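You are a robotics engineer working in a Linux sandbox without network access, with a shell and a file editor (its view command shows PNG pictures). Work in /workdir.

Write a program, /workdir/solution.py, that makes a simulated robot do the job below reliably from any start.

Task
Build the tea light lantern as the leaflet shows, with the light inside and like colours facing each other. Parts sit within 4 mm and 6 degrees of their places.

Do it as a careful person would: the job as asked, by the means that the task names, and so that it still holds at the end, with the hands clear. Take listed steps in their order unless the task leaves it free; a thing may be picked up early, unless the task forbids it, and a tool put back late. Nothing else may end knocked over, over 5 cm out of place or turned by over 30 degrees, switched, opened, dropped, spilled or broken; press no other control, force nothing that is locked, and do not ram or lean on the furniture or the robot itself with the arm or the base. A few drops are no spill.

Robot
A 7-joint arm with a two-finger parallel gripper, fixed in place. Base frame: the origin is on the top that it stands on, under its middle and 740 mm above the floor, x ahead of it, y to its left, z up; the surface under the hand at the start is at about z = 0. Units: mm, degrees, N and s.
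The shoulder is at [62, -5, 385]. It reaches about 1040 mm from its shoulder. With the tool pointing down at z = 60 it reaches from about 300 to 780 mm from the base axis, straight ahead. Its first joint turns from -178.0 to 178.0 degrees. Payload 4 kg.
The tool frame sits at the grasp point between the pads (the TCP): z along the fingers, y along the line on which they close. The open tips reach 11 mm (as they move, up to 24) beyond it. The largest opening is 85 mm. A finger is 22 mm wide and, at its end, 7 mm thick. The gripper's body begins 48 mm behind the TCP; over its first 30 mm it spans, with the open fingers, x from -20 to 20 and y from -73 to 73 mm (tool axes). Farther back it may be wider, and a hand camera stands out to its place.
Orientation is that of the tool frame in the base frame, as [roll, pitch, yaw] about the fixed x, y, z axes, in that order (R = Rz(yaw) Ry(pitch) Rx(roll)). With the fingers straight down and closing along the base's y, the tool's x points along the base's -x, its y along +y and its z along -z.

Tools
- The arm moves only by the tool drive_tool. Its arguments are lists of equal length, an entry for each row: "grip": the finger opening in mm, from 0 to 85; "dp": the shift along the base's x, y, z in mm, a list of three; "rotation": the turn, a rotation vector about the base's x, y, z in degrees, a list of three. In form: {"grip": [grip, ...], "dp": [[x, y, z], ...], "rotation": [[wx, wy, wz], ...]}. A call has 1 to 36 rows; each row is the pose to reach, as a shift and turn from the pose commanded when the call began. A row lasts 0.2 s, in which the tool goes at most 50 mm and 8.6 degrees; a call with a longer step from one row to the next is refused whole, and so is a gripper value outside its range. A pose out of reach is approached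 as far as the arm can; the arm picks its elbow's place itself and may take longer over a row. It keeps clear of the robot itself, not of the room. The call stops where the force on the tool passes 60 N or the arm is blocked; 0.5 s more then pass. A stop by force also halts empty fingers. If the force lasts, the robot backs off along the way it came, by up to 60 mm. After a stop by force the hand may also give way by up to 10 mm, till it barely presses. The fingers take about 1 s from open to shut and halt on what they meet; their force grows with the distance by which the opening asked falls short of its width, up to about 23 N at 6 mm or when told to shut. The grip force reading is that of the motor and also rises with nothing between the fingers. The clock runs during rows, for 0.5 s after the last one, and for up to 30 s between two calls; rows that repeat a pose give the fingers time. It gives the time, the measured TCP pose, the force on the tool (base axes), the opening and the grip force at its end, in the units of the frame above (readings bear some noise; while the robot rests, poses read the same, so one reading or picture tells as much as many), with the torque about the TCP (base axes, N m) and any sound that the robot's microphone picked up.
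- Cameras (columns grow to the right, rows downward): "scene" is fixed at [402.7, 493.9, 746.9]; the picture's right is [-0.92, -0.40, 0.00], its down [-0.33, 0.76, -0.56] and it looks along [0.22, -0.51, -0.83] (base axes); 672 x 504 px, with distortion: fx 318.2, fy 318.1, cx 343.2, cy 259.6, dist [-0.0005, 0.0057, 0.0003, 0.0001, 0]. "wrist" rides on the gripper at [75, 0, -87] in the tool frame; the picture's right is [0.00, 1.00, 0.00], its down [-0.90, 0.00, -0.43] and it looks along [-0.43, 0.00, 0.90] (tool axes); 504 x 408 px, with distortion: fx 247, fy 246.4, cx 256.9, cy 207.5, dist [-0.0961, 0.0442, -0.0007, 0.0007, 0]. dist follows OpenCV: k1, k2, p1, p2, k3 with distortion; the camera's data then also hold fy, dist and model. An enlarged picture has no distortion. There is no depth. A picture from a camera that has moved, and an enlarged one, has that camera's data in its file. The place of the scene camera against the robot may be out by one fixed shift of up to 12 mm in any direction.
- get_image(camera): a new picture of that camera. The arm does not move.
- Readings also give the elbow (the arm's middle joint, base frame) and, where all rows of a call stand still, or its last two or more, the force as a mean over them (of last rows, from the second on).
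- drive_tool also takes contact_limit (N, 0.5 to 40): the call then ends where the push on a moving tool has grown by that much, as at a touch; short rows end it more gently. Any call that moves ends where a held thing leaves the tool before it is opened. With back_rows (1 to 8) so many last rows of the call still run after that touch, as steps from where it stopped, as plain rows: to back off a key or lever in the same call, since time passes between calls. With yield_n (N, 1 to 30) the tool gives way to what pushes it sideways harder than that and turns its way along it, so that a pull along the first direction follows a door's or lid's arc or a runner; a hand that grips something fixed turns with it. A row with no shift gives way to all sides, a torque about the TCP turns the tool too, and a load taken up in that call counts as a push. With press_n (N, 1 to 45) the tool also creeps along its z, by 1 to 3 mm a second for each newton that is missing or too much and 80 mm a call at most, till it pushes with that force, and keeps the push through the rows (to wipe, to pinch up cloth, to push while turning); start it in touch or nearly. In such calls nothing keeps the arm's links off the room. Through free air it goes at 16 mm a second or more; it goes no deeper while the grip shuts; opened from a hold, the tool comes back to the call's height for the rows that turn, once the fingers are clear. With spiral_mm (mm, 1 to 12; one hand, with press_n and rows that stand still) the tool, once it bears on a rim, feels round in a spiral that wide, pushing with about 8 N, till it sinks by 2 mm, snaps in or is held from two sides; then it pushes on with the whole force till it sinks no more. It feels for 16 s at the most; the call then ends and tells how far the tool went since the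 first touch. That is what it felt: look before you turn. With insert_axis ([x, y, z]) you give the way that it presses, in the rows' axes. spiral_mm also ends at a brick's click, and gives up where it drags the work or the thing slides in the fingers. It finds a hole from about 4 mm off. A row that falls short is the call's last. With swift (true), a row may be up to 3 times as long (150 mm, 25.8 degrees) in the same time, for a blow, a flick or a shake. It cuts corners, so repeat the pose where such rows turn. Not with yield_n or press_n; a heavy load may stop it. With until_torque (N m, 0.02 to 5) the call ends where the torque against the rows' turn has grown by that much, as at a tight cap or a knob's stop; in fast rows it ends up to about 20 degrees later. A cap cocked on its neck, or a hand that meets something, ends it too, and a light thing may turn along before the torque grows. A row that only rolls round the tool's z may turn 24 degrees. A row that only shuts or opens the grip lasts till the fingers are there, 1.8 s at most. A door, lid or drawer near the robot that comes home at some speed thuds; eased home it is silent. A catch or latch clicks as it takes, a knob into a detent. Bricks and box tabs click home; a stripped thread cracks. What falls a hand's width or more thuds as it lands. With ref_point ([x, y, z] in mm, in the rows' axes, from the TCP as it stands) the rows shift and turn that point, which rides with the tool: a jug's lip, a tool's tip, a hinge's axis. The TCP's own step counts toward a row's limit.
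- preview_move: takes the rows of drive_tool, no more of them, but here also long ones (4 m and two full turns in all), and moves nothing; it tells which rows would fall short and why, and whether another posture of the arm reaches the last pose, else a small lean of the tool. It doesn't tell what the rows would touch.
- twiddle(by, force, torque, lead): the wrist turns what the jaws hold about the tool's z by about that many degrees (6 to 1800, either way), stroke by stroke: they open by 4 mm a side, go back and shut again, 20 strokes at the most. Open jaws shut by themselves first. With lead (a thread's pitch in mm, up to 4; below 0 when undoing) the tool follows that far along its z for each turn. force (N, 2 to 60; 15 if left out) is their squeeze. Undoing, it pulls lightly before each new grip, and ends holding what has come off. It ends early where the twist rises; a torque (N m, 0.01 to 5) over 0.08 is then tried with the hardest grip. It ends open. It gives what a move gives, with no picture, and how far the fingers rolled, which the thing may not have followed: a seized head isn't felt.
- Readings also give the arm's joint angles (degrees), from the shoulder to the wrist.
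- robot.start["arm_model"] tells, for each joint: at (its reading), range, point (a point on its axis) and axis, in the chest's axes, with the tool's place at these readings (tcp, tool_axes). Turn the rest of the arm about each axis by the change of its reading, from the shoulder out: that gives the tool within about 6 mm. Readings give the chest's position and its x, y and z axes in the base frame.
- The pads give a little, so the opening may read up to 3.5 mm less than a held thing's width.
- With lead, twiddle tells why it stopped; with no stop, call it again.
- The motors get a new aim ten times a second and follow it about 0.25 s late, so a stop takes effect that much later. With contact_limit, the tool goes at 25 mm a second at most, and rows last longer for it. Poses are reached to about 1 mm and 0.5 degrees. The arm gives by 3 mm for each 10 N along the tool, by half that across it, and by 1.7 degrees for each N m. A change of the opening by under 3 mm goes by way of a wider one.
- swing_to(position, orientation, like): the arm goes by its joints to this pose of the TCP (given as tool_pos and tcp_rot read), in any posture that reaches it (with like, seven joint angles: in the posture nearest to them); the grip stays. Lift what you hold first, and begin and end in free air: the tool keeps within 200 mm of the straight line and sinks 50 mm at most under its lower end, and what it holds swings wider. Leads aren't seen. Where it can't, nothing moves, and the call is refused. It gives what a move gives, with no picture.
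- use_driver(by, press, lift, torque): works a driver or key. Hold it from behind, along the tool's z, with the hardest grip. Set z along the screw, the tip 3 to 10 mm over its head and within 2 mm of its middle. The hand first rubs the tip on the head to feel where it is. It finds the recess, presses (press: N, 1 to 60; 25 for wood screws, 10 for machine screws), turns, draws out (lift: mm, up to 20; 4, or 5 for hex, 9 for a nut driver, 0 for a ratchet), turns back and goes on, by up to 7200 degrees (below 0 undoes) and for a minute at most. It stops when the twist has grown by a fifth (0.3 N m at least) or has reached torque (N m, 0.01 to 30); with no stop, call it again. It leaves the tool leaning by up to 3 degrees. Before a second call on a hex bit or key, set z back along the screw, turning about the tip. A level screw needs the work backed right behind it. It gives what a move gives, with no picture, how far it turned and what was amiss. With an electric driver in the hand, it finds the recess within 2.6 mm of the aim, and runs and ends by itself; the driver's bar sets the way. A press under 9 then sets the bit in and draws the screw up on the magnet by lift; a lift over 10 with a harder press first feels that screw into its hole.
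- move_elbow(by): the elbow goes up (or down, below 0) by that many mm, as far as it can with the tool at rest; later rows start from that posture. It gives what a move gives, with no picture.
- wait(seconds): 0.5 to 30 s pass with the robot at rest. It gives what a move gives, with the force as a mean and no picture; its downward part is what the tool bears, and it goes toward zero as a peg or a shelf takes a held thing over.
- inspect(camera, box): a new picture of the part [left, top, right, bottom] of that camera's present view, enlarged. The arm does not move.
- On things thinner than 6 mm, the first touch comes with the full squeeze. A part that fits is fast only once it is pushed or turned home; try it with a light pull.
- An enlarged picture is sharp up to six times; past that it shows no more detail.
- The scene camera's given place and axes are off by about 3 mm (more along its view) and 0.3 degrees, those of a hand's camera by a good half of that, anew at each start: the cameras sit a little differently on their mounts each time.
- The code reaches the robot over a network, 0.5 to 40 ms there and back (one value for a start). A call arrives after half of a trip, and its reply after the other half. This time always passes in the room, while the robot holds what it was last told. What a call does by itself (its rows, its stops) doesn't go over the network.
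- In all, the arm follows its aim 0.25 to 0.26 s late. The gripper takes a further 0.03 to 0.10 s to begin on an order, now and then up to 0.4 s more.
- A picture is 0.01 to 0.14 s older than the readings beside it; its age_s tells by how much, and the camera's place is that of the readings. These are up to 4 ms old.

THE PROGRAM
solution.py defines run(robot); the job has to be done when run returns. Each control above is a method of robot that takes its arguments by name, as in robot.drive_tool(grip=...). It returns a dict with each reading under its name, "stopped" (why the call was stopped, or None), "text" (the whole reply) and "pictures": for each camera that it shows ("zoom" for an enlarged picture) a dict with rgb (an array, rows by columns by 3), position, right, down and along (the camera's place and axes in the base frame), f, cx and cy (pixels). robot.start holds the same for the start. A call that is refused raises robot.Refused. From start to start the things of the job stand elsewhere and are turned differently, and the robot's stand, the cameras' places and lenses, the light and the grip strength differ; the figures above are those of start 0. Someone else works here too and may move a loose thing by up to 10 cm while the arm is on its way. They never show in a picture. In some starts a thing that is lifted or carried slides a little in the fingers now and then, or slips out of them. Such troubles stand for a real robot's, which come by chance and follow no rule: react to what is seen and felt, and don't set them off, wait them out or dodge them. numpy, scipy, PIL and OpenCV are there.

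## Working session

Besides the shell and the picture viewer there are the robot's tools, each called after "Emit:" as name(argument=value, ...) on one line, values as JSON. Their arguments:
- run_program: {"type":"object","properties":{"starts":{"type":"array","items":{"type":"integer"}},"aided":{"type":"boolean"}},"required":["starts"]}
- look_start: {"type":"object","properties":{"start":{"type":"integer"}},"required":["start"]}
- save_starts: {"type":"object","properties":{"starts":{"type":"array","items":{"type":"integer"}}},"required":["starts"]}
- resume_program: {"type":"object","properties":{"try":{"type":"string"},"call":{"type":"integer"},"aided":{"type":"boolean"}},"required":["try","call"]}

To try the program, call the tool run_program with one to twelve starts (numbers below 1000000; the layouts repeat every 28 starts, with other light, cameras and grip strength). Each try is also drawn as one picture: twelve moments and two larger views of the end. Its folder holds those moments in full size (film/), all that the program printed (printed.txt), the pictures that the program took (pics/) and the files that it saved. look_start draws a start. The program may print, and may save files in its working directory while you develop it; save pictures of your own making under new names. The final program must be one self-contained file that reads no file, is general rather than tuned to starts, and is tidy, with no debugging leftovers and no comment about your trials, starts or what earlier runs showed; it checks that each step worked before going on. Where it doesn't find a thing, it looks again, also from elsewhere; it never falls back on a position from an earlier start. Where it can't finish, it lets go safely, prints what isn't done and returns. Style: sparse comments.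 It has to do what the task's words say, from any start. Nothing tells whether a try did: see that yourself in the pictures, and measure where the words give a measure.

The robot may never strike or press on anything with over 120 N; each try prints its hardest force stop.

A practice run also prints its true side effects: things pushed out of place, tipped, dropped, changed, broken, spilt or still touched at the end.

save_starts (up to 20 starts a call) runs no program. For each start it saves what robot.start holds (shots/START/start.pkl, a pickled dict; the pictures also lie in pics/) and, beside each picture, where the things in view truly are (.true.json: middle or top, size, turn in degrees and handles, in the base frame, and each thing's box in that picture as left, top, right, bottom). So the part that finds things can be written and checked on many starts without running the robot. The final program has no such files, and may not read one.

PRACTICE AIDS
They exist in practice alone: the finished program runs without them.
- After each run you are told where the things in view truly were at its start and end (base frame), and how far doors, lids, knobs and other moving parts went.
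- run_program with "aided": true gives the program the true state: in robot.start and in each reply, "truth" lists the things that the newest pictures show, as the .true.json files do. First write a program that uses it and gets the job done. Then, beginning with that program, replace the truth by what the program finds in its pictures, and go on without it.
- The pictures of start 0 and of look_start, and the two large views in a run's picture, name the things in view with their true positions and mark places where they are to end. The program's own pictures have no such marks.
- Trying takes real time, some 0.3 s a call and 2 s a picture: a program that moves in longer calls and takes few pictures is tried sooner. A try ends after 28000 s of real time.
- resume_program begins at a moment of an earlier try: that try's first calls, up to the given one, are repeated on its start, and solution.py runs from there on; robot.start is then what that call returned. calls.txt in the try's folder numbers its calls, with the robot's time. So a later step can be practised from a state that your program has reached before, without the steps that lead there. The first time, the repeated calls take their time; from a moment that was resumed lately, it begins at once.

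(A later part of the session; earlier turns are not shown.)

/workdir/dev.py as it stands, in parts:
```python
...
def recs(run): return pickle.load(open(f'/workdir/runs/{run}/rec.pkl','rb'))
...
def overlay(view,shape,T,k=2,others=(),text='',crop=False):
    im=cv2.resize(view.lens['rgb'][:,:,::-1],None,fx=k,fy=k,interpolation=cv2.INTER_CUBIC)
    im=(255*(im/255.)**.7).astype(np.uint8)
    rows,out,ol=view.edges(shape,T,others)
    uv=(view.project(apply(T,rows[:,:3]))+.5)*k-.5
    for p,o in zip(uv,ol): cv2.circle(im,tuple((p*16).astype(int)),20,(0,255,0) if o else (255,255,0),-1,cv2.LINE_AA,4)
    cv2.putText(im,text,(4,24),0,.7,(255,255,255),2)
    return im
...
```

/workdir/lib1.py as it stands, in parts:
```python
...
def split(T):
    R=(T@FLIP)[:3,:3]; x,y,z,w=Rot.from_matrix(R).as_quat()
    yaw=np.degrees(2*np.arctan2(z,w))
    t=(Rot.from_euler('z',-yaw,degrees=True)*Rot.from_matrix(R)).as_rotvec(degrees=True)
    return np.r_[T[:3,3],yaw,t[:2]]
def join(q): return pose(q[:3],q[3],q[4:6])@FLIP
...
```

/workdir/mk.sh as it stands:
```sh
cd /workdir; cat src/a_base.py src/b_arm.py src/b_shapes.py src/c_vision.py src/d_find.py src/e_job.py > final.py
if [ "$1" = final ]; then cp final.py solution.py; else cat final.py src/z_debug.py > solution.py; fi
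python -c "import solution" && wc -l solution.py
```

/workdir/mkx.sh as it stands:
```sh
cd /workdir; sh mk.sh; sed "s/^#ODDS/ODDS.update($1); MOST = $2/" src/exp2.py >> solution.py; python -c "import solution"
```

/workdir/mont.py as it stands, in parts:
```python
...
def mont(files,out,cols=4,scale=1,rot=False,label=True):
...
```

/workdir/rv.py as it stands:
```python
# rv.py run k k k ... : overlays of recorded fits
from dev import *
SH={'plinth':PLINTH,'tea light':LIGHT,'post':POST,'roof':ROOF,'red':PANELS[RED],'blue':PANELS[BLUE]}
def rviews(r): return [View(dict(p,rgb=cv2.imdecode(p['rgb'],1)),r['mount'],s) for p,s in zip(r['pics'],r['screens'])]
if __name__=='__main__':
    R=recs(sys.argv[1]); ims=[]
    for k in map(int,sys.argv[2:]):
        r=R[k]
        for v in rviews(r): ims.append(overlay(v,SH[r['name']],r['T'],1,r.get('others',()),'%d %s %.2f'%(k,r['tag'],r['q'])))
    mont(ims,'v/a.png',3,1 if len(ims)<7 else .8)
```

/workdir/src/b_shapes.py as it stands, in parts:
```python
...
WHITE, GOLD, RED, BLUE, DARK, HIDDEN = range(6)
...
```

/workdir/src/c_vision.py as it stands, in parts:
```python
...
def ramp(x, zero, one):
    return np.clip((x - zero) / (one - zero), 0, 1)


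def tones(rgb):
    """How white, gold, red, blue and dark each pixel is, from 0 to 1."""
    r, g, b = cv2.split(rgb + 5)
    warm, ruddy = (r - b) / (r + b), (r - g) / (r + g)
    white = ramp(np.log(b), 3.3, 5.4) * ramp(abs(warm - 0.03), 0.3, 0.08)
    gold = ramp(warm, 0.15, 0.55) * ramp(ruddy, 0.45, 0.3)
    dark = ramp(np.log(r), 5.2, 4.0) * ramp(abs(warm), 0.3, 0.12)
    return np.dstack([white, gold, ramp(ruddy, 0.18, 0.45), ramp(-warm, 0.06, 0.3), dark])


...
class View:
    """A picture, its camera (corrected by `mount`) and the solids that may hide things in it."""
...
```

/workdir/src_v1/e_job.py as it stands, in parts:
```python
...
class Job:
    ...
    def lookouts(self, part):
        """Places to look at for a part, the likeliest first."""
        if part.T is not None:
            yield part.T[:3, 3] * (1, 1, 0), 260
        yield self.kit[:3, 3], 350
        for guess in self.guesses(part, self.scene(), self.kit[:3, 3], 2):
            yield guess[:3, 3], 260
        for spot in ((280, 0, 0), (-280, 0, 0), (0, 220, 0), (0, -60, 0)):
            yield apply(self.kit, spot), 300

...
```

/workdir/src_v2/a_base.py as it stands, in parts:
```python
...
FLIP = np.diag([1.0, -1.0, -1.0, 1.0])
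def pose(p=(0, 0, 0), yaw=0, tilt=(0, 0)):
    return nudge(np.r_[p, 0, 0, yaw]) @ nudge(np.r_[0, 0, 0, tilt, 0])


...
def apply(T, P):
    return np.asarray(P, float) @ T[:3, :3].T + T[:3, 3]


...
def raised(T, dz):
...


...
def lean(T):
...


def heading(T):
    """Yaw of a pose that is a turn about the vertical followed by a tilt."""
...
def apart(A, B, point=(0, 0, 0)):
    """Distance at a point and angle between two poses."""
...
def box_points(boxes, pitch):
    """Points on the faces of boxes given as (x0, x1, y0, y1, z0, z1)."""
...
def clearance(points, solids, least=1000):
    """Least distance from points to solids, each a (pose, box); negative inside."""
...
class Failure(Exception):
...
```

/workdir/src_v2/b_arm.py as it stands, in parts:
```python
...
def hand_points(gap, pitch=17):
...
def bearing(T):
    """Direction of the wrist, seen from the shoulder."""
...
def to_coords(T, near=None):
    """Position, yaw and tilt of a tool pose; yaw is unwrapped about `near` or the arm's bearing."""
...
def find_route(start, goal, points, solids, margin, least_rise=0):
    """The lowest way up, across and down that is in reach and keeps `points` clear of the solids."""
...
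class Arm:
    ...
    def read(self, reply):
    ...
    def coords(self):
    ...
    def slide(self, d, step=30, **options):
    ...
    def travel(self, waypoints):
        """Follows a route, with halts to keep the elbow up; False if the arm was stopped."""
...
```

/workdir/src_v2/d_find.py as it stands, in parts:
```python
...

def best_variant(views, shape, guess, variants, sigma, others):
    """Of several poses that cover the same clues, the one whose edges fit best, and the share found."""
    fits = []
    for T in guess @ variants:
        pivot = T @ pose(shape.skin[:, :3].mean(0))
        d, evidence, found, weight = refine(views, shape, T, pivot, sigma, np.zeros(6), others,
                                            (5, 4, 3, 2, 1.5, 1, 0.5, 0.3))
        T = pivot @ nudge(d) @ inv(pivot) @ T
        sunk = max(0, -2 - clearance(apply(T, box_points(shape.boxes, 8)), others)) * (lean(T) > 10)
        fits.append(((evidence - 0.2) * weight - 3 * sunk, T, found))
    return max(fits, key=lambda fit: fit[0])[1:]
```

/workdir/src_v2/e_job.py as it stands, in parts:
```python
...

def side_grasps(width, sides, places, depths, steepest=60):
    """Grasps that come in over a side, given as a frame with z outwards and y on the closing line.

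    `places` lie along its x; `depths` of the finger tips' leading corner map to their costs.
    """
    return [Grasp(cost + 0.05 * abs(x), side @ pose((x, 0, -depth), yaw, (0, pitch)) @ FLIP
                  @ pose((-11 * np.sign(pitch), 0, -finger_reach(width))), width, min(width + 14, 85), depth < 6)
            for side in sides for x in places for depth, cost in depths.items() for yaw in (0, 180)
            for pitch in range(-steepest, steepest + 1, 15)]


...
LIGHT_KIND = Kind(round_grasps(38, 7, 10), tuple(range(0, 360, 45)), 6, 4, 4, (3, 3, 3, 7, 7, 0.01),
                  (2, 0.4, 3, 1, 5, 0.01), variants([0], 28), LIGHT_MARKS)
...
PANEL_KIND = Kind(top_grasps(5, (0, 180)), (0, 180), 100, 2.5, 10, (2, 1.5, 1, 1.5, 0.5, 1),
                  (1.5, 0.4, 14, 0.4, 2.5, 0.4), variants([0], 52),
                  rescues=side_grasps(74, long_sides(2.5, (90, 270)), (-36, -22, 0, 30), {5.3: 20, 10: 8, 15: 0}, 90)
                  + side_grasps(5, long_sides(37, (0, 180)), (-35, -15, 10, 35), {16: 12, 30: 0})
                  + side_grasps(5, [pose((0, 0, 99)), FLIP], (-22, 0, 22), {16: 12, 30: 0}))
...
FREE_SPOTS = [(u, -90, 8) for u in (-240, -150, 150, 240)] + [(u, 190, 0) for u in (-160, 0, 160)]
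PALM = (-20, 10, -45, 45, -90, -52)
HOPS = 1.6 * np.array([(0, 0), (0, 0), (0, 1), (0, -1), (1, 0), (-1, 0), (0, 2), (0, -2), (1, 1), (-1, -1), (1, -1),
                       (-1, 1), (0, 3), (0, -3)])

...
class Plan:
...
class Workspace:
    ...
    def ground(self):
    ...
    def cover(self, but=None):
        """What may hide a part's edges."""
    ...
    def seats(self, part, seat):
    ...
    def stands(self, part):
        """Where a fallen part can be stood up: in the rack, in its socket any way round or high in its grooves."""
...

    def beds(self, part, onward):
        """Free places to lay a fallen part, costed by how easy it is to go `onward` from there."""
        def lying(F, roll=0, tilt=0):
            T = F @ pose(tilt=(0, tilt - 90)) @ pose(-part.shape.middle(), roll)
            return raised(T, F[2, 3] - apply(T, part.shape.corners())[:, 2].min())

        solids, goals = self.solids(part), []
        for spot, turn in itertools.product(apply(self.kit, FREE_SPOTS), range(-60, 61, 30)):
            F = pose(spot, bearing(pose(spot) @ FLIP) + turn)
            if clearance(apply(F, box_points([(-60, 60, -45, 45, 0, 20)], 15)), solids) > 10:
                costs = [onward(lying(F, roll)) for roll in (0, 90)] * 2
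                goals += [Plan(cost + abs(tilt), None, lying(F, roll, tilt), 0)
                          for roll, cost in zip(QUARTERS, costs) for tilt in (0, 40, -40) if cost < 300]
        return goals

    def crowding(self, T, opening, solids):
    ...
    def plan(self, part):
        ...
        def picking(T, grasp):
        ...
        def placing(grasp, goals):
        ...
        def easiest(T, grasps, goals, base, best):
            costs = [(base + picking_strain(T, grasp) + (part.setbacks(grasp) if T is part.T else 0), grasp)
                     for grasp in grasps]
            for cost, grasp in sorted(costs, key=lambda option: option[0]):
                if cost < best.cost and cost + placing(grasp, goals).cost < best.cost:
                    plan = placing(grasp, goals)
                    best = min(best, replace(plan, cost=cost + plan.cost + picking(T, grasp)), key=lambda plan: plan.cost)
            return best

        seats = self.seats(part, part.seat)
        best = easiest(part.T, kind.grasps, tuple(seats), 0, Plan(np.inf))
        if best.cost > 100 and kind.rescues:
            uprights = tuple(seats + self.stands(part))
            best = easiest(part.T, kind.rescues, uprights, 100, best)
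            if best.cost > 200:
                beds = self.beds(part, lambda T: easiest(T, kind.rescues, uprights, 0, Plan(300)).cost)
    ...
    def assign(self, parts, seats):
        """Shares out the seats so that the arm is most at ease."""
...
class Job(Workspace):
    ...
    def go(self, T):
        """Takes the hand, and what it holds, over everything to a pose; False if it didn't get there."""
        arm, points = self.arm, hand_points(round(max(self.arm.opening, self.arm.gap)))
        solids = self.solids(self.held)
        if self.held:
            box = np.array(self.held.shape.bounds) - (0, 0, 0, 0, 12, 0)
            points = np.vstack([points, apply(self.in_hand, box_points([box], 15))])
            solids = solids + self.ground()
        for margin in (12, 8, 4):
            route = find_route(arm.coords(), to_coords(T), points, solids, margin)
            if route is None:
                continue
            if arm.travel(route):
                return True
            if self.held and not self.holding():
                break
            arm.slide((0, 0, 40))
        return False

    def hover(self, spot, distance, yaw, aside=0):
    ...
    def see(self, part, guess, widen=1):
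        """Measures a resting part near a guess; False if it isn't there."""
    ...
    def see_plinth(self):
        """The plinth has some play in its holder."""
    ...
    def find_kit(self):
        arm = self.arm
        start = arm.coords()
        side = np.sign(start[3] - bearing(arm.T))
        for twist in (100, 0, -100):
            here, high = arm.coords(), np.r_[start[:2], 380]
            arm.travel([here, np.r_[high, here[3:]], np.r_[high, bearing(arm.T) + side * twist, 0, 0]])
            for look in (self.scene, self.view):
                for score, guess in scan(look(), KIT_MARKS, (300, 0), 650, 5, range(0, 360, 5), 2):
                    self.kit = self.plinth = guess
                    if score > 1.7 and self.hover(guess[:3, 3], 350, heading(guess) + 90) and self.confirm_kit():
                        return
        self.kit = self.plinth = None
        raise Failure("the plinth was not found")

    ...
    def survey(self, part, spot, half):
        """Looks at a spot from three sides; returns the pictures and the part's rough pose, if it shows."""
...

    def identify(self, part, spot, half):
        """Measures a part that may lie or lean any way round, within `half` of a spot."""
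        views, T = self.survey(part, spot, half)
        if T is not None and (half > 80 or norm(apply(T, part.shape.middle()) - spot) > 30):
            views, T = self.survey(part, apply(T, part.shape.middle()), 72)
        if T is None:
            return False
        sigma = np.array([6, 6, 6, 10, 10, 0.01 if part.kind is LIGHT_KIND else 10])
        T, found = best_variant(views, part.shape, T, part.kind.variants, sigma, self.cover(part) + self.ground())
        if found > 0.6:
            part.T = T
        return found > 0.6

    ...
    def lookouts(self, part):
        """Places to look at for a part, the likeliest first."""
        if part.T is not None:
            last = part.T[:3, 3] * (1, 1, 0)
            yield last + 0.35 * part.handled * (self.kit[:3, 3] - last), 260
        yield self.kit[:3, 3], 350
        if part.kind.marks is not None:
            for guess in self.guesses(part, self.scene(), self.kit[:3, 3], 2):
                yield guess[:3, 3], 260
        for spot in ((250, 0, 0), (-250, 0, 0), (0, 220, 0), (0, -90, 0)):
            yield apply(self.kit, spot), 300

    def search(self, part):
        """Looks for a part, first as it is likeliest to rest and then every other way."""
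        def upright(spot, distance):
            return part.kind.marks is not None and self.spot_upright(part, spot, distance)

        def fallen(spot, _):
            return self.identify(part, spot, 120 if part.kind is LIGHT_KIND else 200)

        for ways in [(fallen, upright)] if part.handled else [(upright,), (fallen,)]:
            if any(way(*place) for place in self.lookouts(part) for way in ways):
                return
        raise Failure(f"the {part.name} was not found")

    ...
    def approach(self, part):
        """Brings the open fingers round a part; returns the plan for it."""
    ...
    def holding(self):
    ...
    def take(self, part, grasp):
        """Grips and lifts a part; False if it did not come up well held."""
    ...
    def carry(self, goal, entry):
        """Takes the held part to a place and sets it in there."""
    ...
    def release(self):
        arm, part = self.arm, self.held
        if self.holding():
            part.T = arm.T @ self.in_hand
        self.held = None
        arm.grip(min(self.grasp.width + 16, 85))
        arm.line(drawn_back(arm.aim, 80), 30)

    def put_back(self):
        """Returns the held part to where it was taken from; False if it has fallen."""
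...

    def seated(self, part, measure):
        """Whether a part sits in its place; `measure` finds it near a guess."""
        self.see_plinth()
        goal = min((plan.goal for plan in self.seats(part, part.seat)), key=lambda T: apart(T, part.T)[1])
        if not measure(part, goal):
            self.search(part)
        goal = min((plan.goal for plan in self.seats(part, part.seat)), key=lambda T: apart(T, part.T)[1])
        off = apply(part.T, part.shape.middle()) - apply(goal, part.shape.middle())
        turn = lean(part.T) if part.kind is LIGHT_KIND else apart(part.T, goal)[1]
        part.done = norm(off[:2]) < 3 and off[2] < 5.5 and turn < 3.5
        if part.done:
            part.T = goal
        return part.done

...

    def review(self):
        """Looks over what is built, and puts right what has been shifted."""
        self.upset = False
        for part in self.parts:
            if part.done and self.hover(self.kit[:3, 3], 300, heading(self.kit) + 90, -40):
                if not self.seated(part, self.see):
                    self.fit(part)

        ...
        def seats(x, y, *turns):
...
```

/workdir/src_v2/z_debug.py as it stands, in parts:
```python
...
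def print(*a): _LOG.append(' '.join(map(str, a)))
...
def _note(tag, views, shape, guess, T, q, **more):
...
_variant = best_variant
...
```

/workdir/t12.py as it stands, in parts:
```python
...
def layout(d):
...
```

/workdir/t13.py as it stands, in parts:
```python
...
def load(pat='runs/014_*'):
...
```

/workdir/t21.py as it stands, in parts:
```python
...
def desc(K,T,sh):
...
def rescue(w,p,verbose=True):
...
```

```bash
cd /workdir; python - <<'E'
import pickle,numpy as np
L=sum((pickle.load(open(f'v/q_A_{i}.pkl','rb')) for i in (0,1)),[])
for r in sorted(L,key=lambda r:r[3]):
    if 0.05<r[3]<0.76: print(r[0],r[1],r[2],'%.2f'%r[3],r[4].round(1))
E
```

```text
015_start5 142 red see<approach 0.32 [  1.4 -20.7  14.9]
016_start9 167 red see<seated 0.42 [ 0.1 -0.1 -0.2]
016_start9 140 red gauge<lower 0.48 [ 0.1 -0.3  1. ]
016_start9 141 red gauge<lower 0.49 [ 0.1 -0.3  1. ]
016_start8 123 red see<seated 0.59 [0.4 0.4 0.1]
016_start0 85 red see<seated 0.61 [ 0.1 -0.6 -0.1]
015_start1 156 red see<seated 0.61 [1.2 0.5 0.1]
016_start12 116 red see<seated 0.63 [-0.5 -0.3 -0.3]
016_start12 76 red see<seated 0.63 [-0.3 -0.4 -0.3]
016_start9 77 red see<approach 0.63 [-0.2 -0.4 -0.9]
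015_start14 139 red see<seated 0.65 [ 0.2  0.3 -0.2]
016_start9 72 red see<approach 0.65 [-0.1 -0.7 -0.8]
016_start12 55 red see<descend 0.65 [ 0.5 -0.4  0.1]
016_start9 126 red see<approach 0.65 [ 0.4 -0.4 -0.1]
016_start9 121 red see<approach 0.66 [ 0.4 -0.2 -0.3]
016_start17 117 red see<seated 0.66 [ 0.4 -0.6 -0.7]
016_start9 131 red see<approach 0.68 [ 0.4 -0.5 -0.5]
016_start0 83 red see<seated 0.68 [-0.6  0.3 -0.2]
016_start17 155 red see<seated 0.69 [-1.2 -0.4 -0.8]
016_start9 139 red gauge<carry 0.72 [ 0.1 -0.4  1.2]
015_start5 77 red see<approach 0.74 [0.3 0.1 1.4]
016_start12 58 red see<descend 0.75 [ 0.3 -0.7  0.4]
016_start9 183 blue see<descend 0.75 [ 0.1 -0.1 -0.1]
016_start9 115 red gauge<carry 0.76 [0.  0.1 1.2]
016_start9 79 red gauge<take 0.76 [-0.4 -0.4  0.7]
```

```bash
cd /workdir; cat > rv2.py <<'E'
# rv2.py run:k run:k ... overlays from several runs
from rv import *
ims=[]
for a in sys.argv[1:]:
    run,k=a.split(':'); r=recs(run)[int(k)]
    for v in rviews(r): ims.append(overlay(v,SH[r['name']],r['T'],1,r.get('others',()),'%s %s %.2f'%(k,r['tag'],r['q'])))
mont(ims,'v/a.png',3,.9 if len(ims)<7 else .7)
E
python rv2.py 016_start9:167 016_start8:123 016_start0:85 016_start9:77 016_start9:72 016_start12:55
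```

```text
(no output)
```

View /workdir/v/a.png

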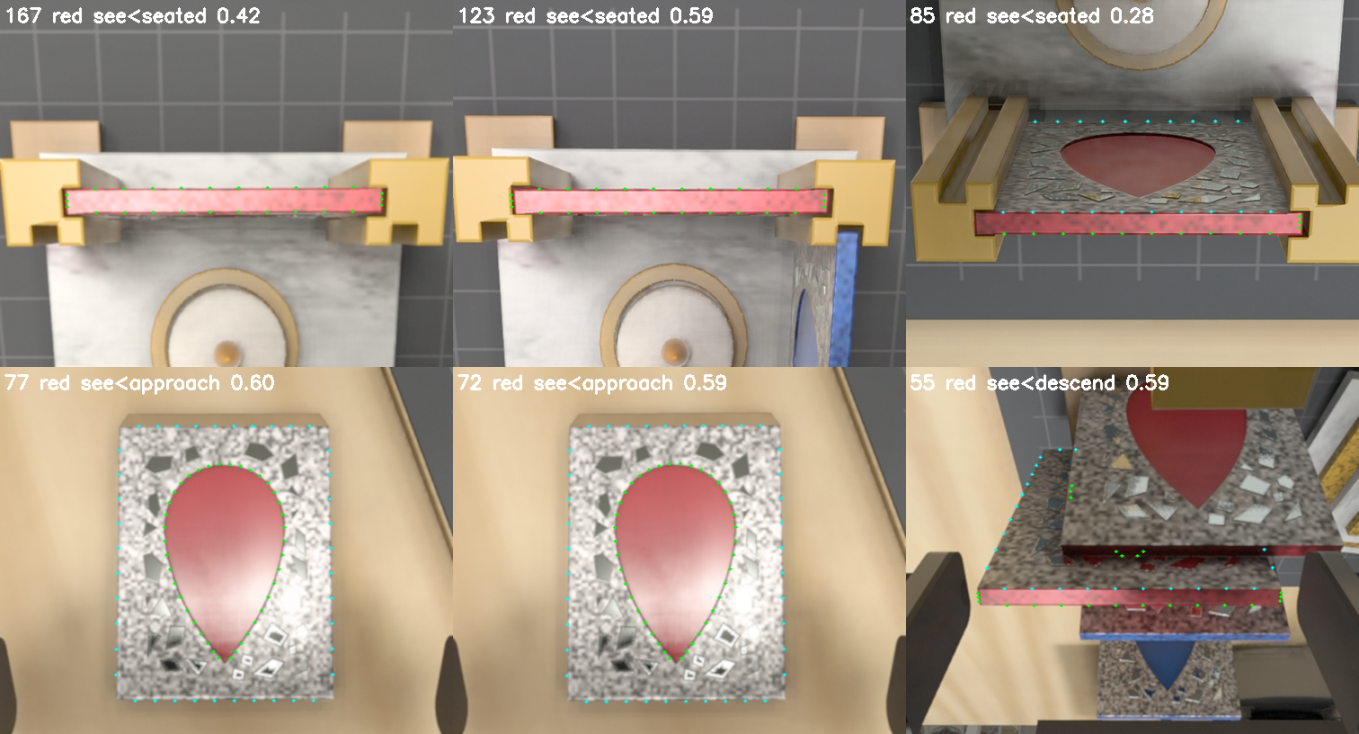

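```bash
cd /workdir; python - <<'E'
p='src/c_vision.py'; s=open(p).read()
s=s.replace("""    dark = ramp(np.log(r), 5.2, 4.0) * ramp(abs(warm), 0.3, 0.12)
    return np.dstack([white, gold, ramp(ruddy, 0.18, 0.45), ramp(-warm, 0.06, 0.3), dark])
""","""    red = ramp(ruddy - 0.6 * (g - b).clip(0) / (g + b), 0.09, 0.3)
    dark = ramp(np.log(r), 5.2, 4.0) * ramp(abs(warm), 0.3, 0.12)
    return np.dstack([white, gold, red, ramp(-warm, 0.06, 0.3), dark])
""")
open(p,'w').write(s)
E
time (python t26.py B 0 015 016 & python t26.py B 1 015 016; wait); python t27.py B
python - <<'E'
from dev import *
ims=[]
for d in sorted(glob.glob('/workdir/shots/*'))[:24]:
    s=pickle.load(open(d+'/start.pkl','rb')); v=View(s['pictures']['scene']); t=v.tones
    im=v.lens['rgb'][:,:,::-1]//3; im=im+np.dstack([t[...,BLUE],0*t[...,0],t[...,RED]])*170
    ims.append(im.astype(np.uint8)[60:400,100:600].copy())
mont(ims,'v/a.png',6,.55)
E
```

```text
== B
gauge<carry 38 low 0.76 0.92 0.93 0.93 0.93 med 0.98 err50/95 0.91 1.45 bad 0.88/3:15.5@80
gauge<carry flat 28 low 0.76 0.80 0.87 0.87 0.89 med 0.97 err50/95 1.32 1.70 bad
gauge<lower 111 low 0.00 0.00 0.00 0.00 0.00 med 0.97 err50/95 1.11 2.95 bad 0.00/4:15.5@100 0.00/4:15.5@99 0.00/4:15.5@104 0.00/4:15.5@103
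gauge<lower flat 28 low 0.77 0.78 0.82 0.85 0.86 med 0.97 err50/95 1.01 1.68 bad
gauge<take 43 low 0.92 0.93 0.94 0.95 0.96 med 0.99 err50/95 0.94 1.46 bad
gauge<take flat 40 low 0.84 0.84 0.84 0.85 0.85 med 0.96 err50/95 1.03 1.81 bad
see<approach 44 low 0.88 0.88 0.88 0.92 0.92 med 0.96 err50/95 0.83 1.63 bad
see<approach flat 53 low 0.80 0.81 0.82 0.83 0.84 med 0.95 err50/95 1.05 2.09 bad 0.98/4:16.3@73 0.41/25:15.5@142 0.01/63:16.17@90
see<descend 44 low 0.58 0.74 0.94 0.95 0.95 med 0.98 err50/95 0.78 1.56 bad
see<descend flat 42 low 0.75 0.82 0.88 0.88 0.88 med 0.95 err50/95 0.84 1.39 bad 0.03/64:16.17@88
see<seated 60 low 0.61 0.65 0.65 0.68 0.79 med 1.00 err50/95 1.68 2.89 bad 1.00/3:16.3@64 1.00/3:16.3@50 1.00/3:16.0@56 1.00/3:15.2@98
real	1m38.525s
user	2m52.497s
sys	0m19.089s
```

View /workdir/v/a.png

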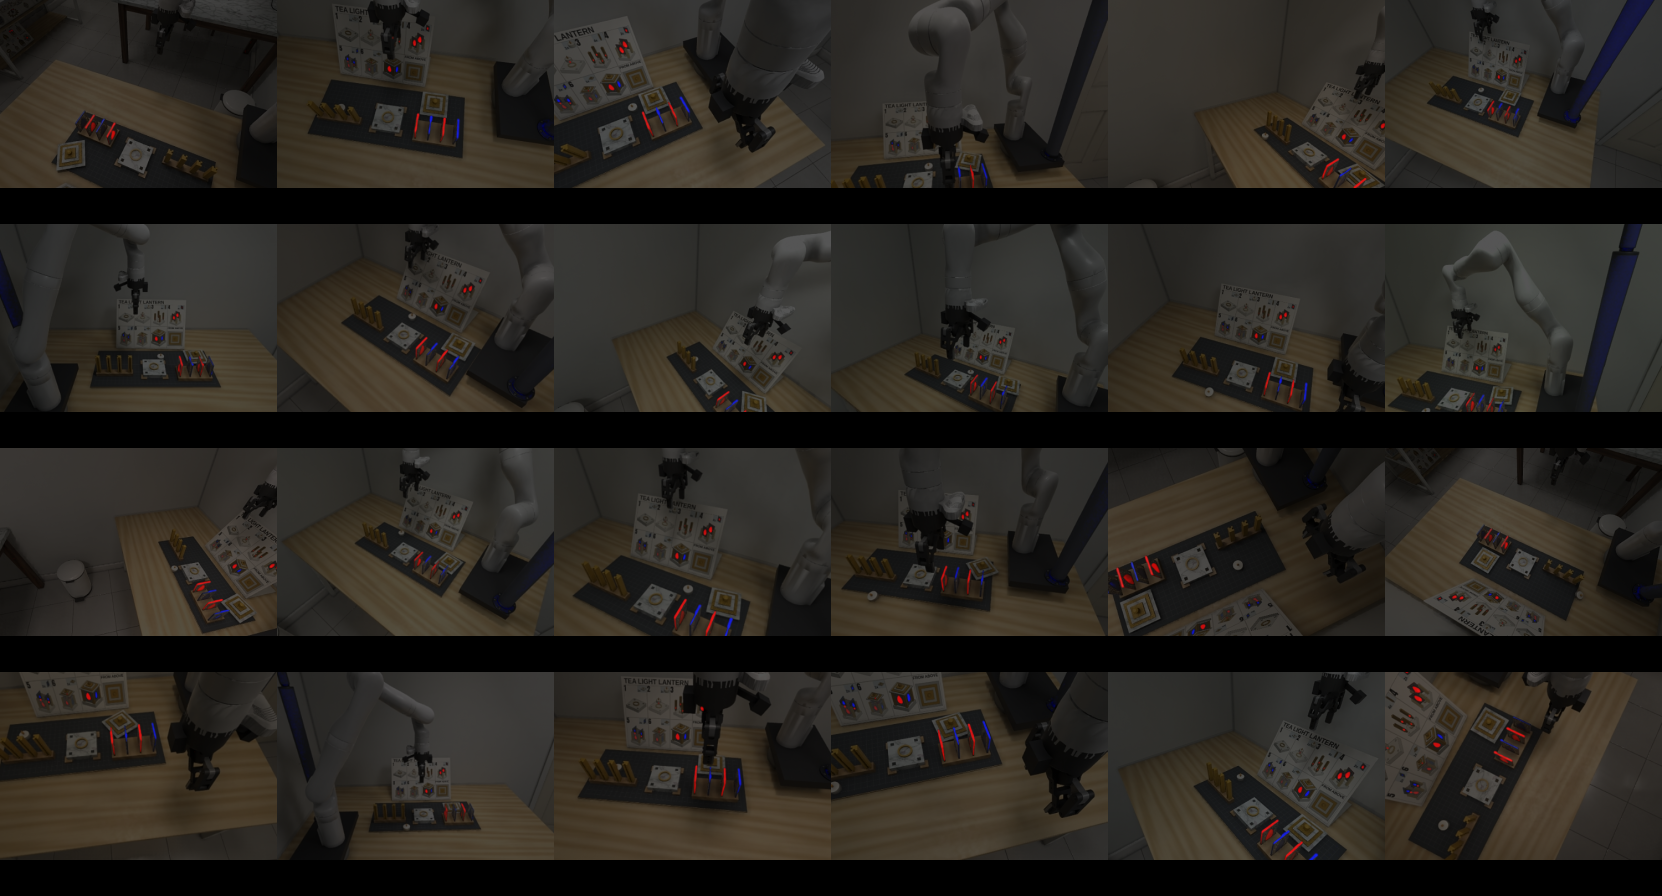

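```bash
cd /workdir; python - <<'E'
p='src/e_job.py'; s=open(p).read()
def rep(a,b):
    global s
    assert s.count(a)==1,(s.count(a),a)
    s=s.replace(a,b)
rep("def side_grasps(width, sides, places, depths, steepest=60):","def side_grasps(width, sides, places, depths, pitches=range(-60, 61, 15)):")
rep("""            for pitch in range(-steepest, steepest + 1, 15)]""","""            for pitch in pitches]""")
rep("""{5.3: 20, 10: 8, 15: 0}, 90)""","""{5.3: 20, 10: 8, 15: 0},
                                      range(-90, 91, 10))""")
rep("""        for spot, turn in itertools.product(apply(self.kit, FREE_SPOTS), range(-60, 61, 30)):
            F = pose(spot, bearing(pose(spot) @ FLIP) + turn)
            if clearance(apply(F, box_points([(-60, 60, -45, 45, 0, 20)], 15)), solids) > 10:
                costs = [onward(lying(F, roll)) for roll in (0, 90)] * 2
                goals += [Plan(cost + abs(tilt), None, lying(F, roll, tilt), 0)
                          for roll, cost in zip(QUARTERS, costs) for tilt in (0, 40, -40) if cost < 300]
        return goals
""","""        for spot, turn in itertools.product(apply(self.kit, FREE_SPOTS), range(0, 360, 45)):
            F = pose(spot, bearing(pose(spot) @ FLIP) + turn)
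            if clearance(apply(F, box_points([(-60, 60, -45, 45, 0, 20)], 15)), solids) > 10:
                for roll, cost in zip(QUARTERS, [onward(lying(F, roll)) for roll in (0, 90)] * 2):
                    on_edge = part.kind is PANEL_KIND and roll % 180 == 0
                    goals += [Plan(cost + abs(tilt) + 20 * on_edge, None, lying(F, roll, tilt), 0)
                              for tilt in ([0] if on_edge else [0, 40, -40]) if cost < 300]
        return goals

    def route(self, start, T, opening, part, in_hand):
        \"\"\"A way for the hand, and a part in it, from coordinates to a pose; None if there is none.\"\"\"
        points, solids = hand_points(round(opening)), self.solids(part)
        if part:
            box = np.array(part.shape.bounds) - (0, 0, 0, 0, 12, 0)
            points, solids = np.vstack([points, apply(in_hand, box_points([box], 15))]), solids + self.ground()
        routes = (find_route(start, to_coords(T), points, solids, margin) for margin in (12, 8, 4))
        return next(filter(None, routes), None)
""")
rep("""                if cost < best.cost and cost + placing(grasp, goals).cost < best.cost:
                    plan = placing(grasp, goals)
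                    best = min(best, replace(plan, cost=cost + plan.cost + picking(T, grasp)), key=lambda plan: plan.cost)
            return best
""","""                if cost < best.cost and cost + placing(grasp, goals).cost < best.cost:
                    plan = placing(grasp, goals)
                    plan = replace(plan, cost=cost + plan.cost + picking(T, grasp))
                    if plan.cost < best.cost and (T is not part.T or passable(plan)):
                        best = plan
            return best

        def passable(plan):
            start, end = raised(part.T, 45) @ plan.grasp.T, raised(plan.goal, plan.entry + 28) @ plan.grasp.T
            return self.route(to_coords(start), end, plan.grasp.width, part, inv(plan.grasp.T))
""")
rep("""        arm, points = self.arm, hand_points(round(max(self.arm.opening, self.arm.gap)))
        solids = self.solids(self.held)
        if self.held:
            box = np.array(self.held.shape.bounds) - (0, 0, 0, 0, 12, 0)
            points = np.vstack([points, apply(self.in_hand, box_points([box], 15))])
            solids = solids + self.ground()
        for margin in (12, 8, 4):
            route = find_route(arm.coords(), to_coords(T), points, solids, margin)
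            if route is None:
                continue
            if arm.travel(route):
                return True
            if self.held and not self.holding():
                break
            arm.slide((0, 0, 40))
        return False
""","""        arm = self.arm
        for _ in range(3):
            route = self.route(arm.coords(), T, max(arm.opening, arm.gap), self.held, self.in_hand)
            if route and arm.travel(route):
                return True
            if not route or self.held and not self.holding():
                break
            arm.slide((0, 0, 40))
        return False
""")
open(p,'w').write(s)
E
sh mk.sh
cat > t28.py <<'E'
# offline: flat panel at random free places, in every layout
from t12 import *
from t21 import rescue,desc
rng=np.random.default_rng(int(sys.argv[2]))
for d in sorted(glob.glob('/workdir/shots/*'),key=lambda d:int(d.split('/')[-1]))[int(sys.argv[1])::2]:
    j,K,light,posts,panels,roof=layout(d)
    order=[0,2,1,3] if rng.random()<.5 else [1,3,0,2]; P=[panels[k] for k in order]
    light.T=K@pose((0,0,32))
    for p,s in zip(posts,seats(-42,-42,*QUARTERS)): p.T=K@s
    j.assign(P[:2],seats(0,-42,0,180)); j.assign(P[2:],seats(0,-42,90,270))
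    for p in P[:2]: p.T=K@p.seat
    second=rng.random()<.5; a,b=(P[2],P[3]) if rng.random()<.5 else (P[3],P[2])
    if second: b.T=K@b.seat
    while True:
        u,v=rng.uniform(-260,120),rng.uniform(-130,160)
        T=K@pose((u,v,10.5 if v<125 else 2.5),rng.uniform(0,360))@pose(tilt=(90,0))@pose((0,0,-50))
        if clearance(apply(T,box_points(a.shape.hull,8)),j.solids(a))>8: break
    a.T=T
    print(d[-2:],K[:2,3].round(),'%4.0f'%heading(K),'2nd' if second else '1st','seat u %.0f'%a.seat[0,3],desc(K,T,a.shape),'\n    '+'\n    '.join(rescue(j,a)),flush=True)
E
time (python t28.py 0 1 > v/o0.txt & python t28.py 1 2 > v/o1.txt; wait); cat v/o0.txt v/o1.txt | cut -c1-150
```

```text
1508 solution.py
/0 [500. 265.] -180 1st seat u 42 [-183.  157.    2.] z[-10.  -1.   0.] y[ 0.  0. 10.] 
    [495 w74s at[ 0. 13. 12.] lean 10>10 [-160.  190.    3.] z[-1. 10.  0.] y[-0. -0. 10.] e0 m12 25.4s]
    [175 w74s at[ 0. 15. 90.] lean 50>40 [ 42.   0. 112.] z[ 0.  0. 10.] y[-10.   0.   0.] e70 m12 7.5s]
/2 [500. 185.]    0 1st seat u 42 [-73. 152.   2.] z[10.  2.  0.] y[-0. -0. 10.] 
    [505 w74s at[ 0. 12. 86.] lean 0>0 [  0. 190.   3.] z[-6.  8.  0.] y[-0. -0. 10.] e0 m12 29.1s]
    [195 w74s at[ 0. 15. 90.] lean 50>40 [-225.   35.   58.] z[ 0.  0. 10.] y[10. -0.  0.] e22 m12 6.0s]
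    [22 std at[ 0.  0. 79.] lean 0>0 SEAT e100 m12 0.4s]
/4 [550. 185.]    0 2nd seat u 42 [  83. -125.   10.] z[9. 3. 0.] y[-0. -0. 10.] 
    [262 w74s at[ 0. 15. 67.] lean 20>20 [160. 190.   3.] z[-10.   3.   0.] y[ 0. -0. 10.] e0 m12 24.9s]
    [166 w74s at[ 0. 15. 87.] lean 40>50 [-275.   35.   58.] z[ 0.  0. 10.] y[10. -0.  0.] e22 m12 4.4s]
    [5 std at[ 0.  0. 79.] lean 0>0 SEAT e100 m12 0.3s]
/6 [550. 185.]    0 2nd seat u -42 [-231.  149.    2.] z[-2. 10.  0.] y[ 0. -0. 10.] 
    [194 w74s at[ 0. 15. 76.] lean 50>40 [-275.   35.   58.] z[ 0.  0. 10.] y[10. -0.  0.] e22 m12 3.7s]
    [5 std at[ 0.  0. 79.] lean 0>0 SEAT e100 m12 0.2s]
/9 [550. 235.]    0 1st seat u -42 [ 61. 143.   2.] z[  1. -10.   0.] y[-0.  0. 10.] 
    [284 w74s at[ 0. 15. 15.] lean 20>20 [240. -90.  11.] z[-8.  6.  0.] y[ 0. -0. 10.] e0 m12 29.9s]
    [189 w74s at[ 0. 15. 87.] lean 40>50 [-275.   35.   58.] z[ 0.  0. 10.] y[-10.   0.   0.] e22 m12 3.7s]
    [2 std at[ 0.  0. 79.] lean 0>0 SEAT e100 m12 0.1s]
11 [550. 185.]    0 2nd seat u -42 [-15. 144.   2.] z[8. 6. 0.] y[-0. -0. 10.] 
    [267 w74s at[ 0. 12. 86.] lean 0>0 [150. -90.  11.] z[-1. 10.  0.] y[-0. -0. 10.] e0 m12 17.9s]
    [173 w74s at[ 0. 15. 87.] lean 40>50 [-275.   35.   58.] z[ 0.  0. 10.] y[10. -0.  0.] e22 m12 4.2s]
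    [5 std at[ 0.  0. 79.] lean 0>0 SEAT e100 m12 0.1s]
13 [500. 235.]    0 2nd seat u 42 [-208.  156.    2.] z[  0. -10.   0.] y[-0.  0. 10.] 
    [265 w74s at[ 0. 12. 50.] lean 0>0 [240. -90.  11.] z[-8.  5.  0.] y[ 0. -0. 10.] e0 m12 19.4s]
    [174 w74s at[ 0. 15. 87.] lean 40>50 [-275.   35.   58.] z[ 0.  0. 10.] y[10. -0.  0.] e22 m12 3.4s]
    [3 std at[ 0.  0. 79.] lean 0>0 SEAT e100 m12 0.2s]
15 [450. 185.]    0 2nd seat u -42 [ 49. 138.   2.] z[-9.  5.  0.] y[ 0. -0. 10.] 
    [315 w74s at[ 0. 15. 90.] lean 50>40 [-42.   0. 112.] z[ 0.  0. 10.] y[10. -0.  0.] e70 m12 32.5s]
17 [600.  85.]    0 2nd seat u 42 [-151.  145.    2.] z[ -2. -10.   0.] y[ 0.  0. 10.] 
    [267 w74s at[ 0. 12. 50.] lean 0>0 [150. -90.  11.] z[-7. -7.  0.] y[ 0. -0. 10.] e0 m12 19.0s]
    [175 w74s at[ 0. 15. 87.] lean 40>50 [-275.   35.   58.] z[ 0.  0. 10.] y[10. -0.  0.] e22 m12 3.7s]
    [7 std at[ 0.  0. 79.] lean 5>5 SEAT e100 m12 0.3s]
19 [550. 135.]    0 2nd seat u -42 [ 88. 118.  10.] z[10. -2.  0.] y[-0.  0. 10.] 
    [267 w74s at[ 0. 13. 64.] lean 10>10 [150. -90.  11.] z[-1. 10.  0.] y[-0. -0. 10.] e0 m12 19.1s]
    [173 w74s at[ 0. 15. 87.] lean 40>50 [-275.   35.   58.] z[ 0.  0. 10.] y[10. -0.  0.] e22 m12 3.3s]
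    [7 std at[ 0.  0. 79.] lean 5>5 SEAT e100 m12 0.1s]
21 [500. 185.]    0 1st seat u 42 [-50. 139.   2.] z[  0. -10.   0.] y[-0.  0. 10.] 
    [287 w74s at[ 0. 12. 50.] lean 0>0 [  0. 190.   3.] z[-6.  8.  0.] y[-0. -0. 10.] e0 m12 21.4s]
    [195 w74s at[ 0. 15. 90.] lean 50>40 [-225.   35.   58.] z[ 0.  0. 10.] y[10. -0.  0.] e22 m12 4.7s]
    [22 std at[ 0.  0. 79.] lean 0>0 SEAT e100 m12 0.3s]
23 [500. 265.]  180 1st seat u -42 [-151.  149.    2.] z[10.  1.  0.] y[-0. -0. 10.] 
    [778 w74s at[ 0. 12. 50.] lean 0>0 [-160.  190.    3.] z[-1. 10.  0.] y[-0. -0. 10.] e0 m12 20.1s]
    [217 w74s at[ 0. 15. 90.] lean 50>40 [-225.   35.   58.] z[ 0.  0. 10.] y[10. -0.  0.] e22 m12 23.7s]
    [24 std at[ 0.  0. 79.] lean 5>5 SEAT e100 m12 0.3s]
25 [550. 185.]    0 1st seat u -42 [ 78. 133.   2.] z[-6. -8.  0.] y[ 0.  0. 10.] 
    [284 w74s at[ 0. 12. 20.] lean 0>0 [ -0. 190.   3.] z[-6.  8.  0.] y[-0. -0. 10.] e0 m12 14.5s]
    [190 w74s at[ 0. 15. 90.] lean 50>40 [-225.   35.   58.] z[ 0.  0. 10.] y[10. -0.  0.] e22 m12 3.3s]
    [2 std at[ 0.  0. 79.] lean 0>0 SEAT e100 m12 0.1s]
27 [550. 185.]    0 2nd seat u -42 [ 93. 124.  10.] z[ 8. -7.  0.] y[-0.  0. 10.] 
    [267 w74s at[ 0. 13. 12.] lean 10>10 [150. -90.  11.] z[-1. 10.  0.] y[-0. -0. 10.] e0 m12 21.6s]
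    [173 w74s at[ 0. 15. 87.] lean 40>50 [-275.   35.   58.] z[ 0.  0. 10.] y[10. -0.  0.] e22 m12 3.5s]
    [5 std at[ 0.  0. 79.] lean 0>0 SEAT e100 m12 0.1s]
/1 [550. 185.]    0 2nd seat u 42 [-19. 150.   2.] z[-9.  4.  0.] y[ 0. -0. 10.] 
    [185 w74s at[ 0. 15. 87.] lean 40>50 [-275.   35.   58.] z[ 0.  0. 10.] y[10. -0.  0.] e22 m12 3.3s]
    [5 std at[ 0.  0. 79.] lean 0>0 SEAT e100 m12 0.3s]
/3 [500. 185.]    0 2nd seat u 42 [-65. 129.   2.] z[-10.  -2.   0.] y[ 0.  0. 10.] 
    [736 w74s at[ 0. 12. 86.] lean 0>0 [160. 190.   3.] z[-10.   2.   0.] y[ 0. -0. 10.] e0 m12 32.0s]
    [171 w74s at[ 0. 15. 87.] lean 40>50 [-275.   35.   58.] z[ 0.  0. 10.] y[10. -0.  0.] e22 m12 4.9s]
    [5 std at[ 0.  0. 79.] lean 5>5 SEAT e100 m12 0.2s]
/5 [ 235. -500.]  -90 1st seat u 42 [-93. 128.   2.] z[-7.  8.  0.] y[ 0. -0. 10.] 
    [202 w74s at[ 0. 15. 90.] lean 50>40 [-225.   35.   58.] z[ 0.  0. 10.] y[10. -0.  0.] e22 m12 34.0s]
    [19 std at[ 0.  0. 79.] lean 0>0 SEAT e100 m12 0.4s]
/8 [ 185. -450.]  -90 2nd seat u -42 [-113.  152.    2.] z[-5.  8.  0.] y[ 0. -0. 10.] 
    [181 w74s at[ 0. 15. 90.] lean 50>40 [-42.   0. 112.] z[ 0.  0. 10.] y[10. -0.  0.] e70 m12 7.7s]
10 [550. 185.]    0 2nd seat u 42 [-68. 150.   2.] z[10. -1.  0.] y[-0.  0. 10.] 
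    [700 w74s at[ 0. 15. 21.] lean 40>40 [160. 190.   3.] z[-10.   3.   0.] y[ 0. -0. 10.] e0 m12 30.8s]
    [166 w74s at[ 0. 15. 87.] lean 40>50 [-275.   35.   58.] z[ 0.  0. 10.] y[10. -0.  0.] e22 m12 5.0s]
    [5 std at[ 0.  0. 79.] lean 0>0 SEAT e100 m12 0.3s]
12 [550.  85.]    0 1st seat u 42 [-147.  139.    2.] z[-10.  -2.   0.] y[ 0.  0. 10.] 
    [743 w74s at[ 0. 13. 28.] lean 10>10 [150. -90.  11.] z[ 0. 10.  0.] y[-0. -0. 10.] e0 m12 21.9s]
    [182 w74s at[ 0. 15. 87.] lean 40>50 [-275.   35.   58.] z[ 0.  0. 10.] y[10. -0.  0.] e22 m12 3.1s]
    [29 std at[ 0.  0. 79.] lean 10>10 SEAT e100 m12 0.4s]
14 [500. 265.] -180 2nd seat u -42 [ -61. -128.   10.] z[ 8. -6.  0.] y[-0.  0. 10.] 
    [289 w74s at[ 0. 13. 64.] lean 10>10 [-160.  190.    3.] z[-1. 10.  0.] y[-0. -0. 10.] e0 m12 32.8s]
    [194 w74s at[ 0. 15. 90.] lean 50>40 [-275.   35.   58.] z[ 0.  0. 10.] y[10. -0.  0.] e22 m12 2.4s]
    [60 std at[ 0.  0. 79.] lean 25>25 SEAT e100 m12 0.5s]
16 [550. 135.]    0 2nd seat u 42 [-240.  153.    2.] z[-7.  8.  0.] y[ 0. -0. 10.] 
    [260 w74s at[ 0. 15. 51.] lean 40>40 [160. 190.   3.] z[-9.  3.  0.] y[ 0. -0. 10.] e0 m12 27.1s]
    [168 w74s at[ 0. 15. 87.] lean 40>50 [-275.   35.   58.] z[ 0.  0. 10.] y[10. -0.  0.] e22 m12 3.0s]
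    [7 std at[ 0.  0. 79.] lean 5>5 SEAT e100 m12 0.2s]
18 [550. 235.]    0 2nd seat u -42 [-105.  152.    2.] z[-6.  8.  0.] y[ 0. -0. 10.] 
    [182 w74s at[ 0. 15. 87.] lean 40>50 [-275.   35.   58.] z[ 0.  0. 10.] y[10. -0.  0.] e22 m12 4.3s]
    [2 std at[ 0.  0. 79.] lean 0>0 SEAT e100 m12 0.1s]
20 [500. 135.]    0 2nd seat u -42 [  3. 129.   2.] z[10. -1.  0.] y[-0.  0. 10.] 
    [736 w74s at[ 0. 12. 50.] lean 0>0 [  0. 190.   3.] z[-6.  8.  0.] y[-0. -0. 10.] e0 m12 24.3s]
    [171 w74s at[ 0. 15. 90.] lean 50>40 [-42.   0. 112.] z[ 0.  0. 10.] y[10. -0.  0.] e70 m12 6.3s]
22 [500. 185.]    0 2nd seat u -42 [ 106. -126.   10.] z[-10.  -2.   0.] y[ 0.  0. 10.] 
    [261 w74s at[ 0. 13. 58.] lean 10>10 [  0. 190.   3.] z[-6.  8.  0.] y[-0. -0. 10.] e0 m12 21.0s]
    [170 w74s at[ 0. 15. 90.] lean 50>40 [-42.   0. 112.] z[ 0.  0. 10.] y[10. -0.  0.] e70 m12 5.4s]
24 [500. 265.]  180 1st seat u 42 [ 79. 148.   2.] z[ 9. -5.  0.] y[-0.  0. 10.] 
    [279 w74s at[ 0. 13. 12.] lean 10>10 [-160.  190.    3.] z[-1. 10.  0.] y[-0. -0. 10.] e0 m12 21.8s]
    [175 w74s at[ 0. 15. 90.] lean 50>40 [ 42.   0. 112.] z[ 0.  0. 10.] y[-10.   0.   0.] e70 m12 5.0s]
26 [500. 265.]  180 2nd seat u 42 [116. 150.   2.] z[ -1. -10.   0.] y[ 0.  0. 10.] 
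    [271 w74s at[ 0. 13. 12.] lean 10>10 [-160.  190.    3.] z[-1. 10.  0.] y[-0. -0. 10.] e0 m12 29.1s]
    [175 w74s at[ 0. 15. 90.] lean 50>40 [ 42.   0. 112.] z[ 0.  0. 10.] y[-10.   0.   0.] e70 m12 3.5s]
real	6m32.736s
user	12m14.397s
sys	0m2.923s
```

```bash
cd /workdir; grep -h -o "STOP.*" runs/01*/log.txt | cut -c1-50 | sort | uniq -c | sort -rn | head; for f in runs/0*/log.txt; do awk -v f=$f '/^# fit/ {fit=$0} /^# (take|carry|lower)/ {st=$2} /STOP.*(left|lost|slip|fell|gone)/ {print f, fit, st, substr($0,1,70)}' $f; done | cut -c1-170
```

```text
    102 STOP stopped in row 4: the force on the tool chang
     72 STOP stopped in row 3: the force on the tool chang
     64 STOP stopped in row 5: the force on the tool chang
     56 STOP stopped in row 6: the force on the tool chang
     28 STOP stopped in row 8: the force on the tool chang
     28 STOP stopped in row 20: the force on the tool chan
     25 STOP stopped in row 18: the force on the tool chan
     16 STOP stopped in row 9: the force on the tool chang
     11 STOP stopped in row 7: the force on the tool chang
      9 STOP stopped in row 19: the force on the tool chan
runs/013_start3/log.txt # fit blue panel 293.8 carry     313.9 travel [543.  183.2 238.3] err [0. 0. 0.] F [-0.2, 0.9, 0.1]
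runs/016_start0/log.txt # fit blue panel 473.4 call 338 carry     728.4 travel [573.2  88.8  76.7] err [0. 0. 0.] F [0.3, 0.4, -0.7]
runs/016_start0/log.txt # fit blue panel 473.4 call 338 carry     1218.2 travel [576.   88.5  73.6] err [0. 0. 0.] F [0.0, -0.8, -0.
runs/016_start17/log.txt # fit tea light 38.5 call 31 carry     66.2 travel [599.7  86.1  96.4] err [0. 0. 0.] F [-0.4, -0.1, 0.4]
runs/016_start8/log.txt # fit blue panel 568.1 call 430 take     675.5 follow [ 183.1 -324.3   52. ] err [0. 0. 0.] F [-0.7, -0.7, 
runs/016_start8/log.txt # fit blue panel 568.1 call 430 carry     824.4 travel [ 173.8 -354.8  173.9] err [0. 0. 0.] F [-0.9, -0.3, 
```

```bash
cd /workdir; python - <<'E'
p='src/e_job.py'; s=open(p).read()
def rep(a,b):
    global s
    assert s.count(a)==1,(s.count(a),a)
    s=s.replace(a,b)
rep('''    def beds(self, part, onward):''','''    def rests(self, part):
        """Poses in which a part may have come to stand after it left the fingers."""
        goals = self.seats(part, part.seat) + (self.stands(part) if part.kind.rescues else [])
        return [to.goal for to in goals]

    def nearest_seat(self, part):
        return min((to.goal for to in self.seats(part, part.seat)), key=lambda T: apart(T, part.T)[1])

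    def beds(self, part, onward):''')
rep('''    def identify(self, part, spot, half):
        """Measures a part that may lie or lean any way round, within `half` of a spot."""
        views, T = self.survey(part, spot, half)
        if T is not None and (half > 80 or norm(apply(T, part.shape.middle()) - spot) > 30):
            views, T = self.survey(part, apply(T, part.shape.middle()), 72)
        if T is None:
            return False
        sigma = np.array([6, 6, 6, 10, 10, 0.01 if part.kind is LIGHT_KIND else 10])
        T, found = best_variant(views, part.shape, T, part.kind.variants, sigma, self.cover(part) + self.ground())
''','''    def identify(self, part, spot, half=CLOSE):
        """Measures a part that may stand, lie or lean any way round, within `half` of a spot."""
        middle = part.shape.middle()
        views, rough = self.survey(part, spot, half)
        if rough is not None and (half > CLOSE or norm(apply(rough, middle) - spot) > 30):
            spot = apply(rough, middle)
            views, rough = self.survey(part, spot, CLOSE)
        guesses = [] if rough is None else list(rough @ part.kind.variants)
        if part.handled and len(views) > 1:
            guesses += [T for T in self.rests(part) if norm((apply(T, middle) - spot)[:2]) < 50]
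        if not guesses:
            return False
        sigma = np.array([6, 6, 6, 10, 10, 0.01 if part.kind is LIGHT_KIND else 10])
        T, found = best_variant(views, part.shape, guesses, sigma, self.cover(part) + self.ground())
''')
rep('''PALM = (-20, 10, -45, 45, -90, -52)
''','''PALM = (-20, 10, -45, 45, -90, -52)
CLOSE = 72  # half the width of a close look
''')
rep('''            last = part.T[:3, 3] * (1, 1, 0)
            yield last + 0.35 * part.handled * (self.kit[:3, 3] - last), 260
''','''            yield part.T[:3, 3] * (1, 1, 0), 260
''')
rep('''        for ways in [(fallen, upright)] if part.handled''','''        if part.handled and self.identify(part, np.minimum(apply(part.T, part.shape.middle()), (np.inf, np.inf, 70))):
            return
        for ways in [(fallen, upright)] if part.handled''')
rep('''        if self.holding():
            part.T = arm.T @ self.in_hand
        self.held = None
''','''        part.T, self.held = arm.T @ self.in_hand, None
''')
a=s.index('    def seated(self, part, measure):'); b=s.index('    def review(self):')
s=s[:a]+'''    def seated(self, part, in_view):
        """Measures whether a part sits in its place."""
        if in_view:
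            self.see_plinth()
        if not (in_view and self.see(part, self.nearest_seat(part))):
            self.search(part)
        goal = self.nearest_seat(part)
        off = apply(part.T, part.shape.middle()) - apply(goal, part.shape.middle())
        turn = lean(part.T) if part.kind is LIGHT_KIND else apart(part.T, goal)[1]
        part.done = norm(off[:2]) < 3 and off[2] < 5.5 and turn < 3.5
        if part.done:
            part.T = goal
        return part.done

    def fit(self, part):
        for _ in range(14):
            plan = self.approach(part)
            placed = self.take(part, plan.grasp) and self.carry(plan.goal, plan.entry)
            if placed:
                self.release()
                part.failed.clear()
            else:
                part.failed.append(plan.grasp)
                if self.put_back():
                    continue
                self.upset = True
            if self.seated(part, placed and plan.grasp in part.kind.grasps):
                return
        raise Failure(f"the {part.name} would not go in")

'''+s[b:]
rep("if not self.seated(part, self.see):","if not self.seated(part, True):")
open(p,'w').write(s)
p='src/d_find.py'; s=open(p).read()
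rep("def best_variant(views, shape, guess, variants, sigma, others):","def best_variant(views, shape, guesses, sigma, others):")
rep("    for T in guess @ variants:","    for T in guesses:")
rep('''"""Of several poses that cover the same clues, the one whose edges fit best, and the share found."""''','''"""Of several rough poses, the one whose edges fit best, and the share of its outline found."""''')
open(p,'w').write(s)
p='src/z_debug.py'; s=open(p).read()
rep('''def best_variant(views, shape, guess, variants, sigma, others):
    T, q = _variant(views, shape, guess, variants, sigma, others)
    _note('variant', views, shape, guess, T, q, sigma=sigma, others=others)''','''def best_variant(views, shape, guesses, sigma, others):
    T, q = _variant(views, shape, guesses, sigma, others)
    _note('variant', views, shape, guesses[0], T, q, sigma=sigma, others=others, guesses=guesses)''')
open(p,'w').write(s)
E
sh mkx.sh "blue=0.9" 2
```

```text
1518 solution.py
```

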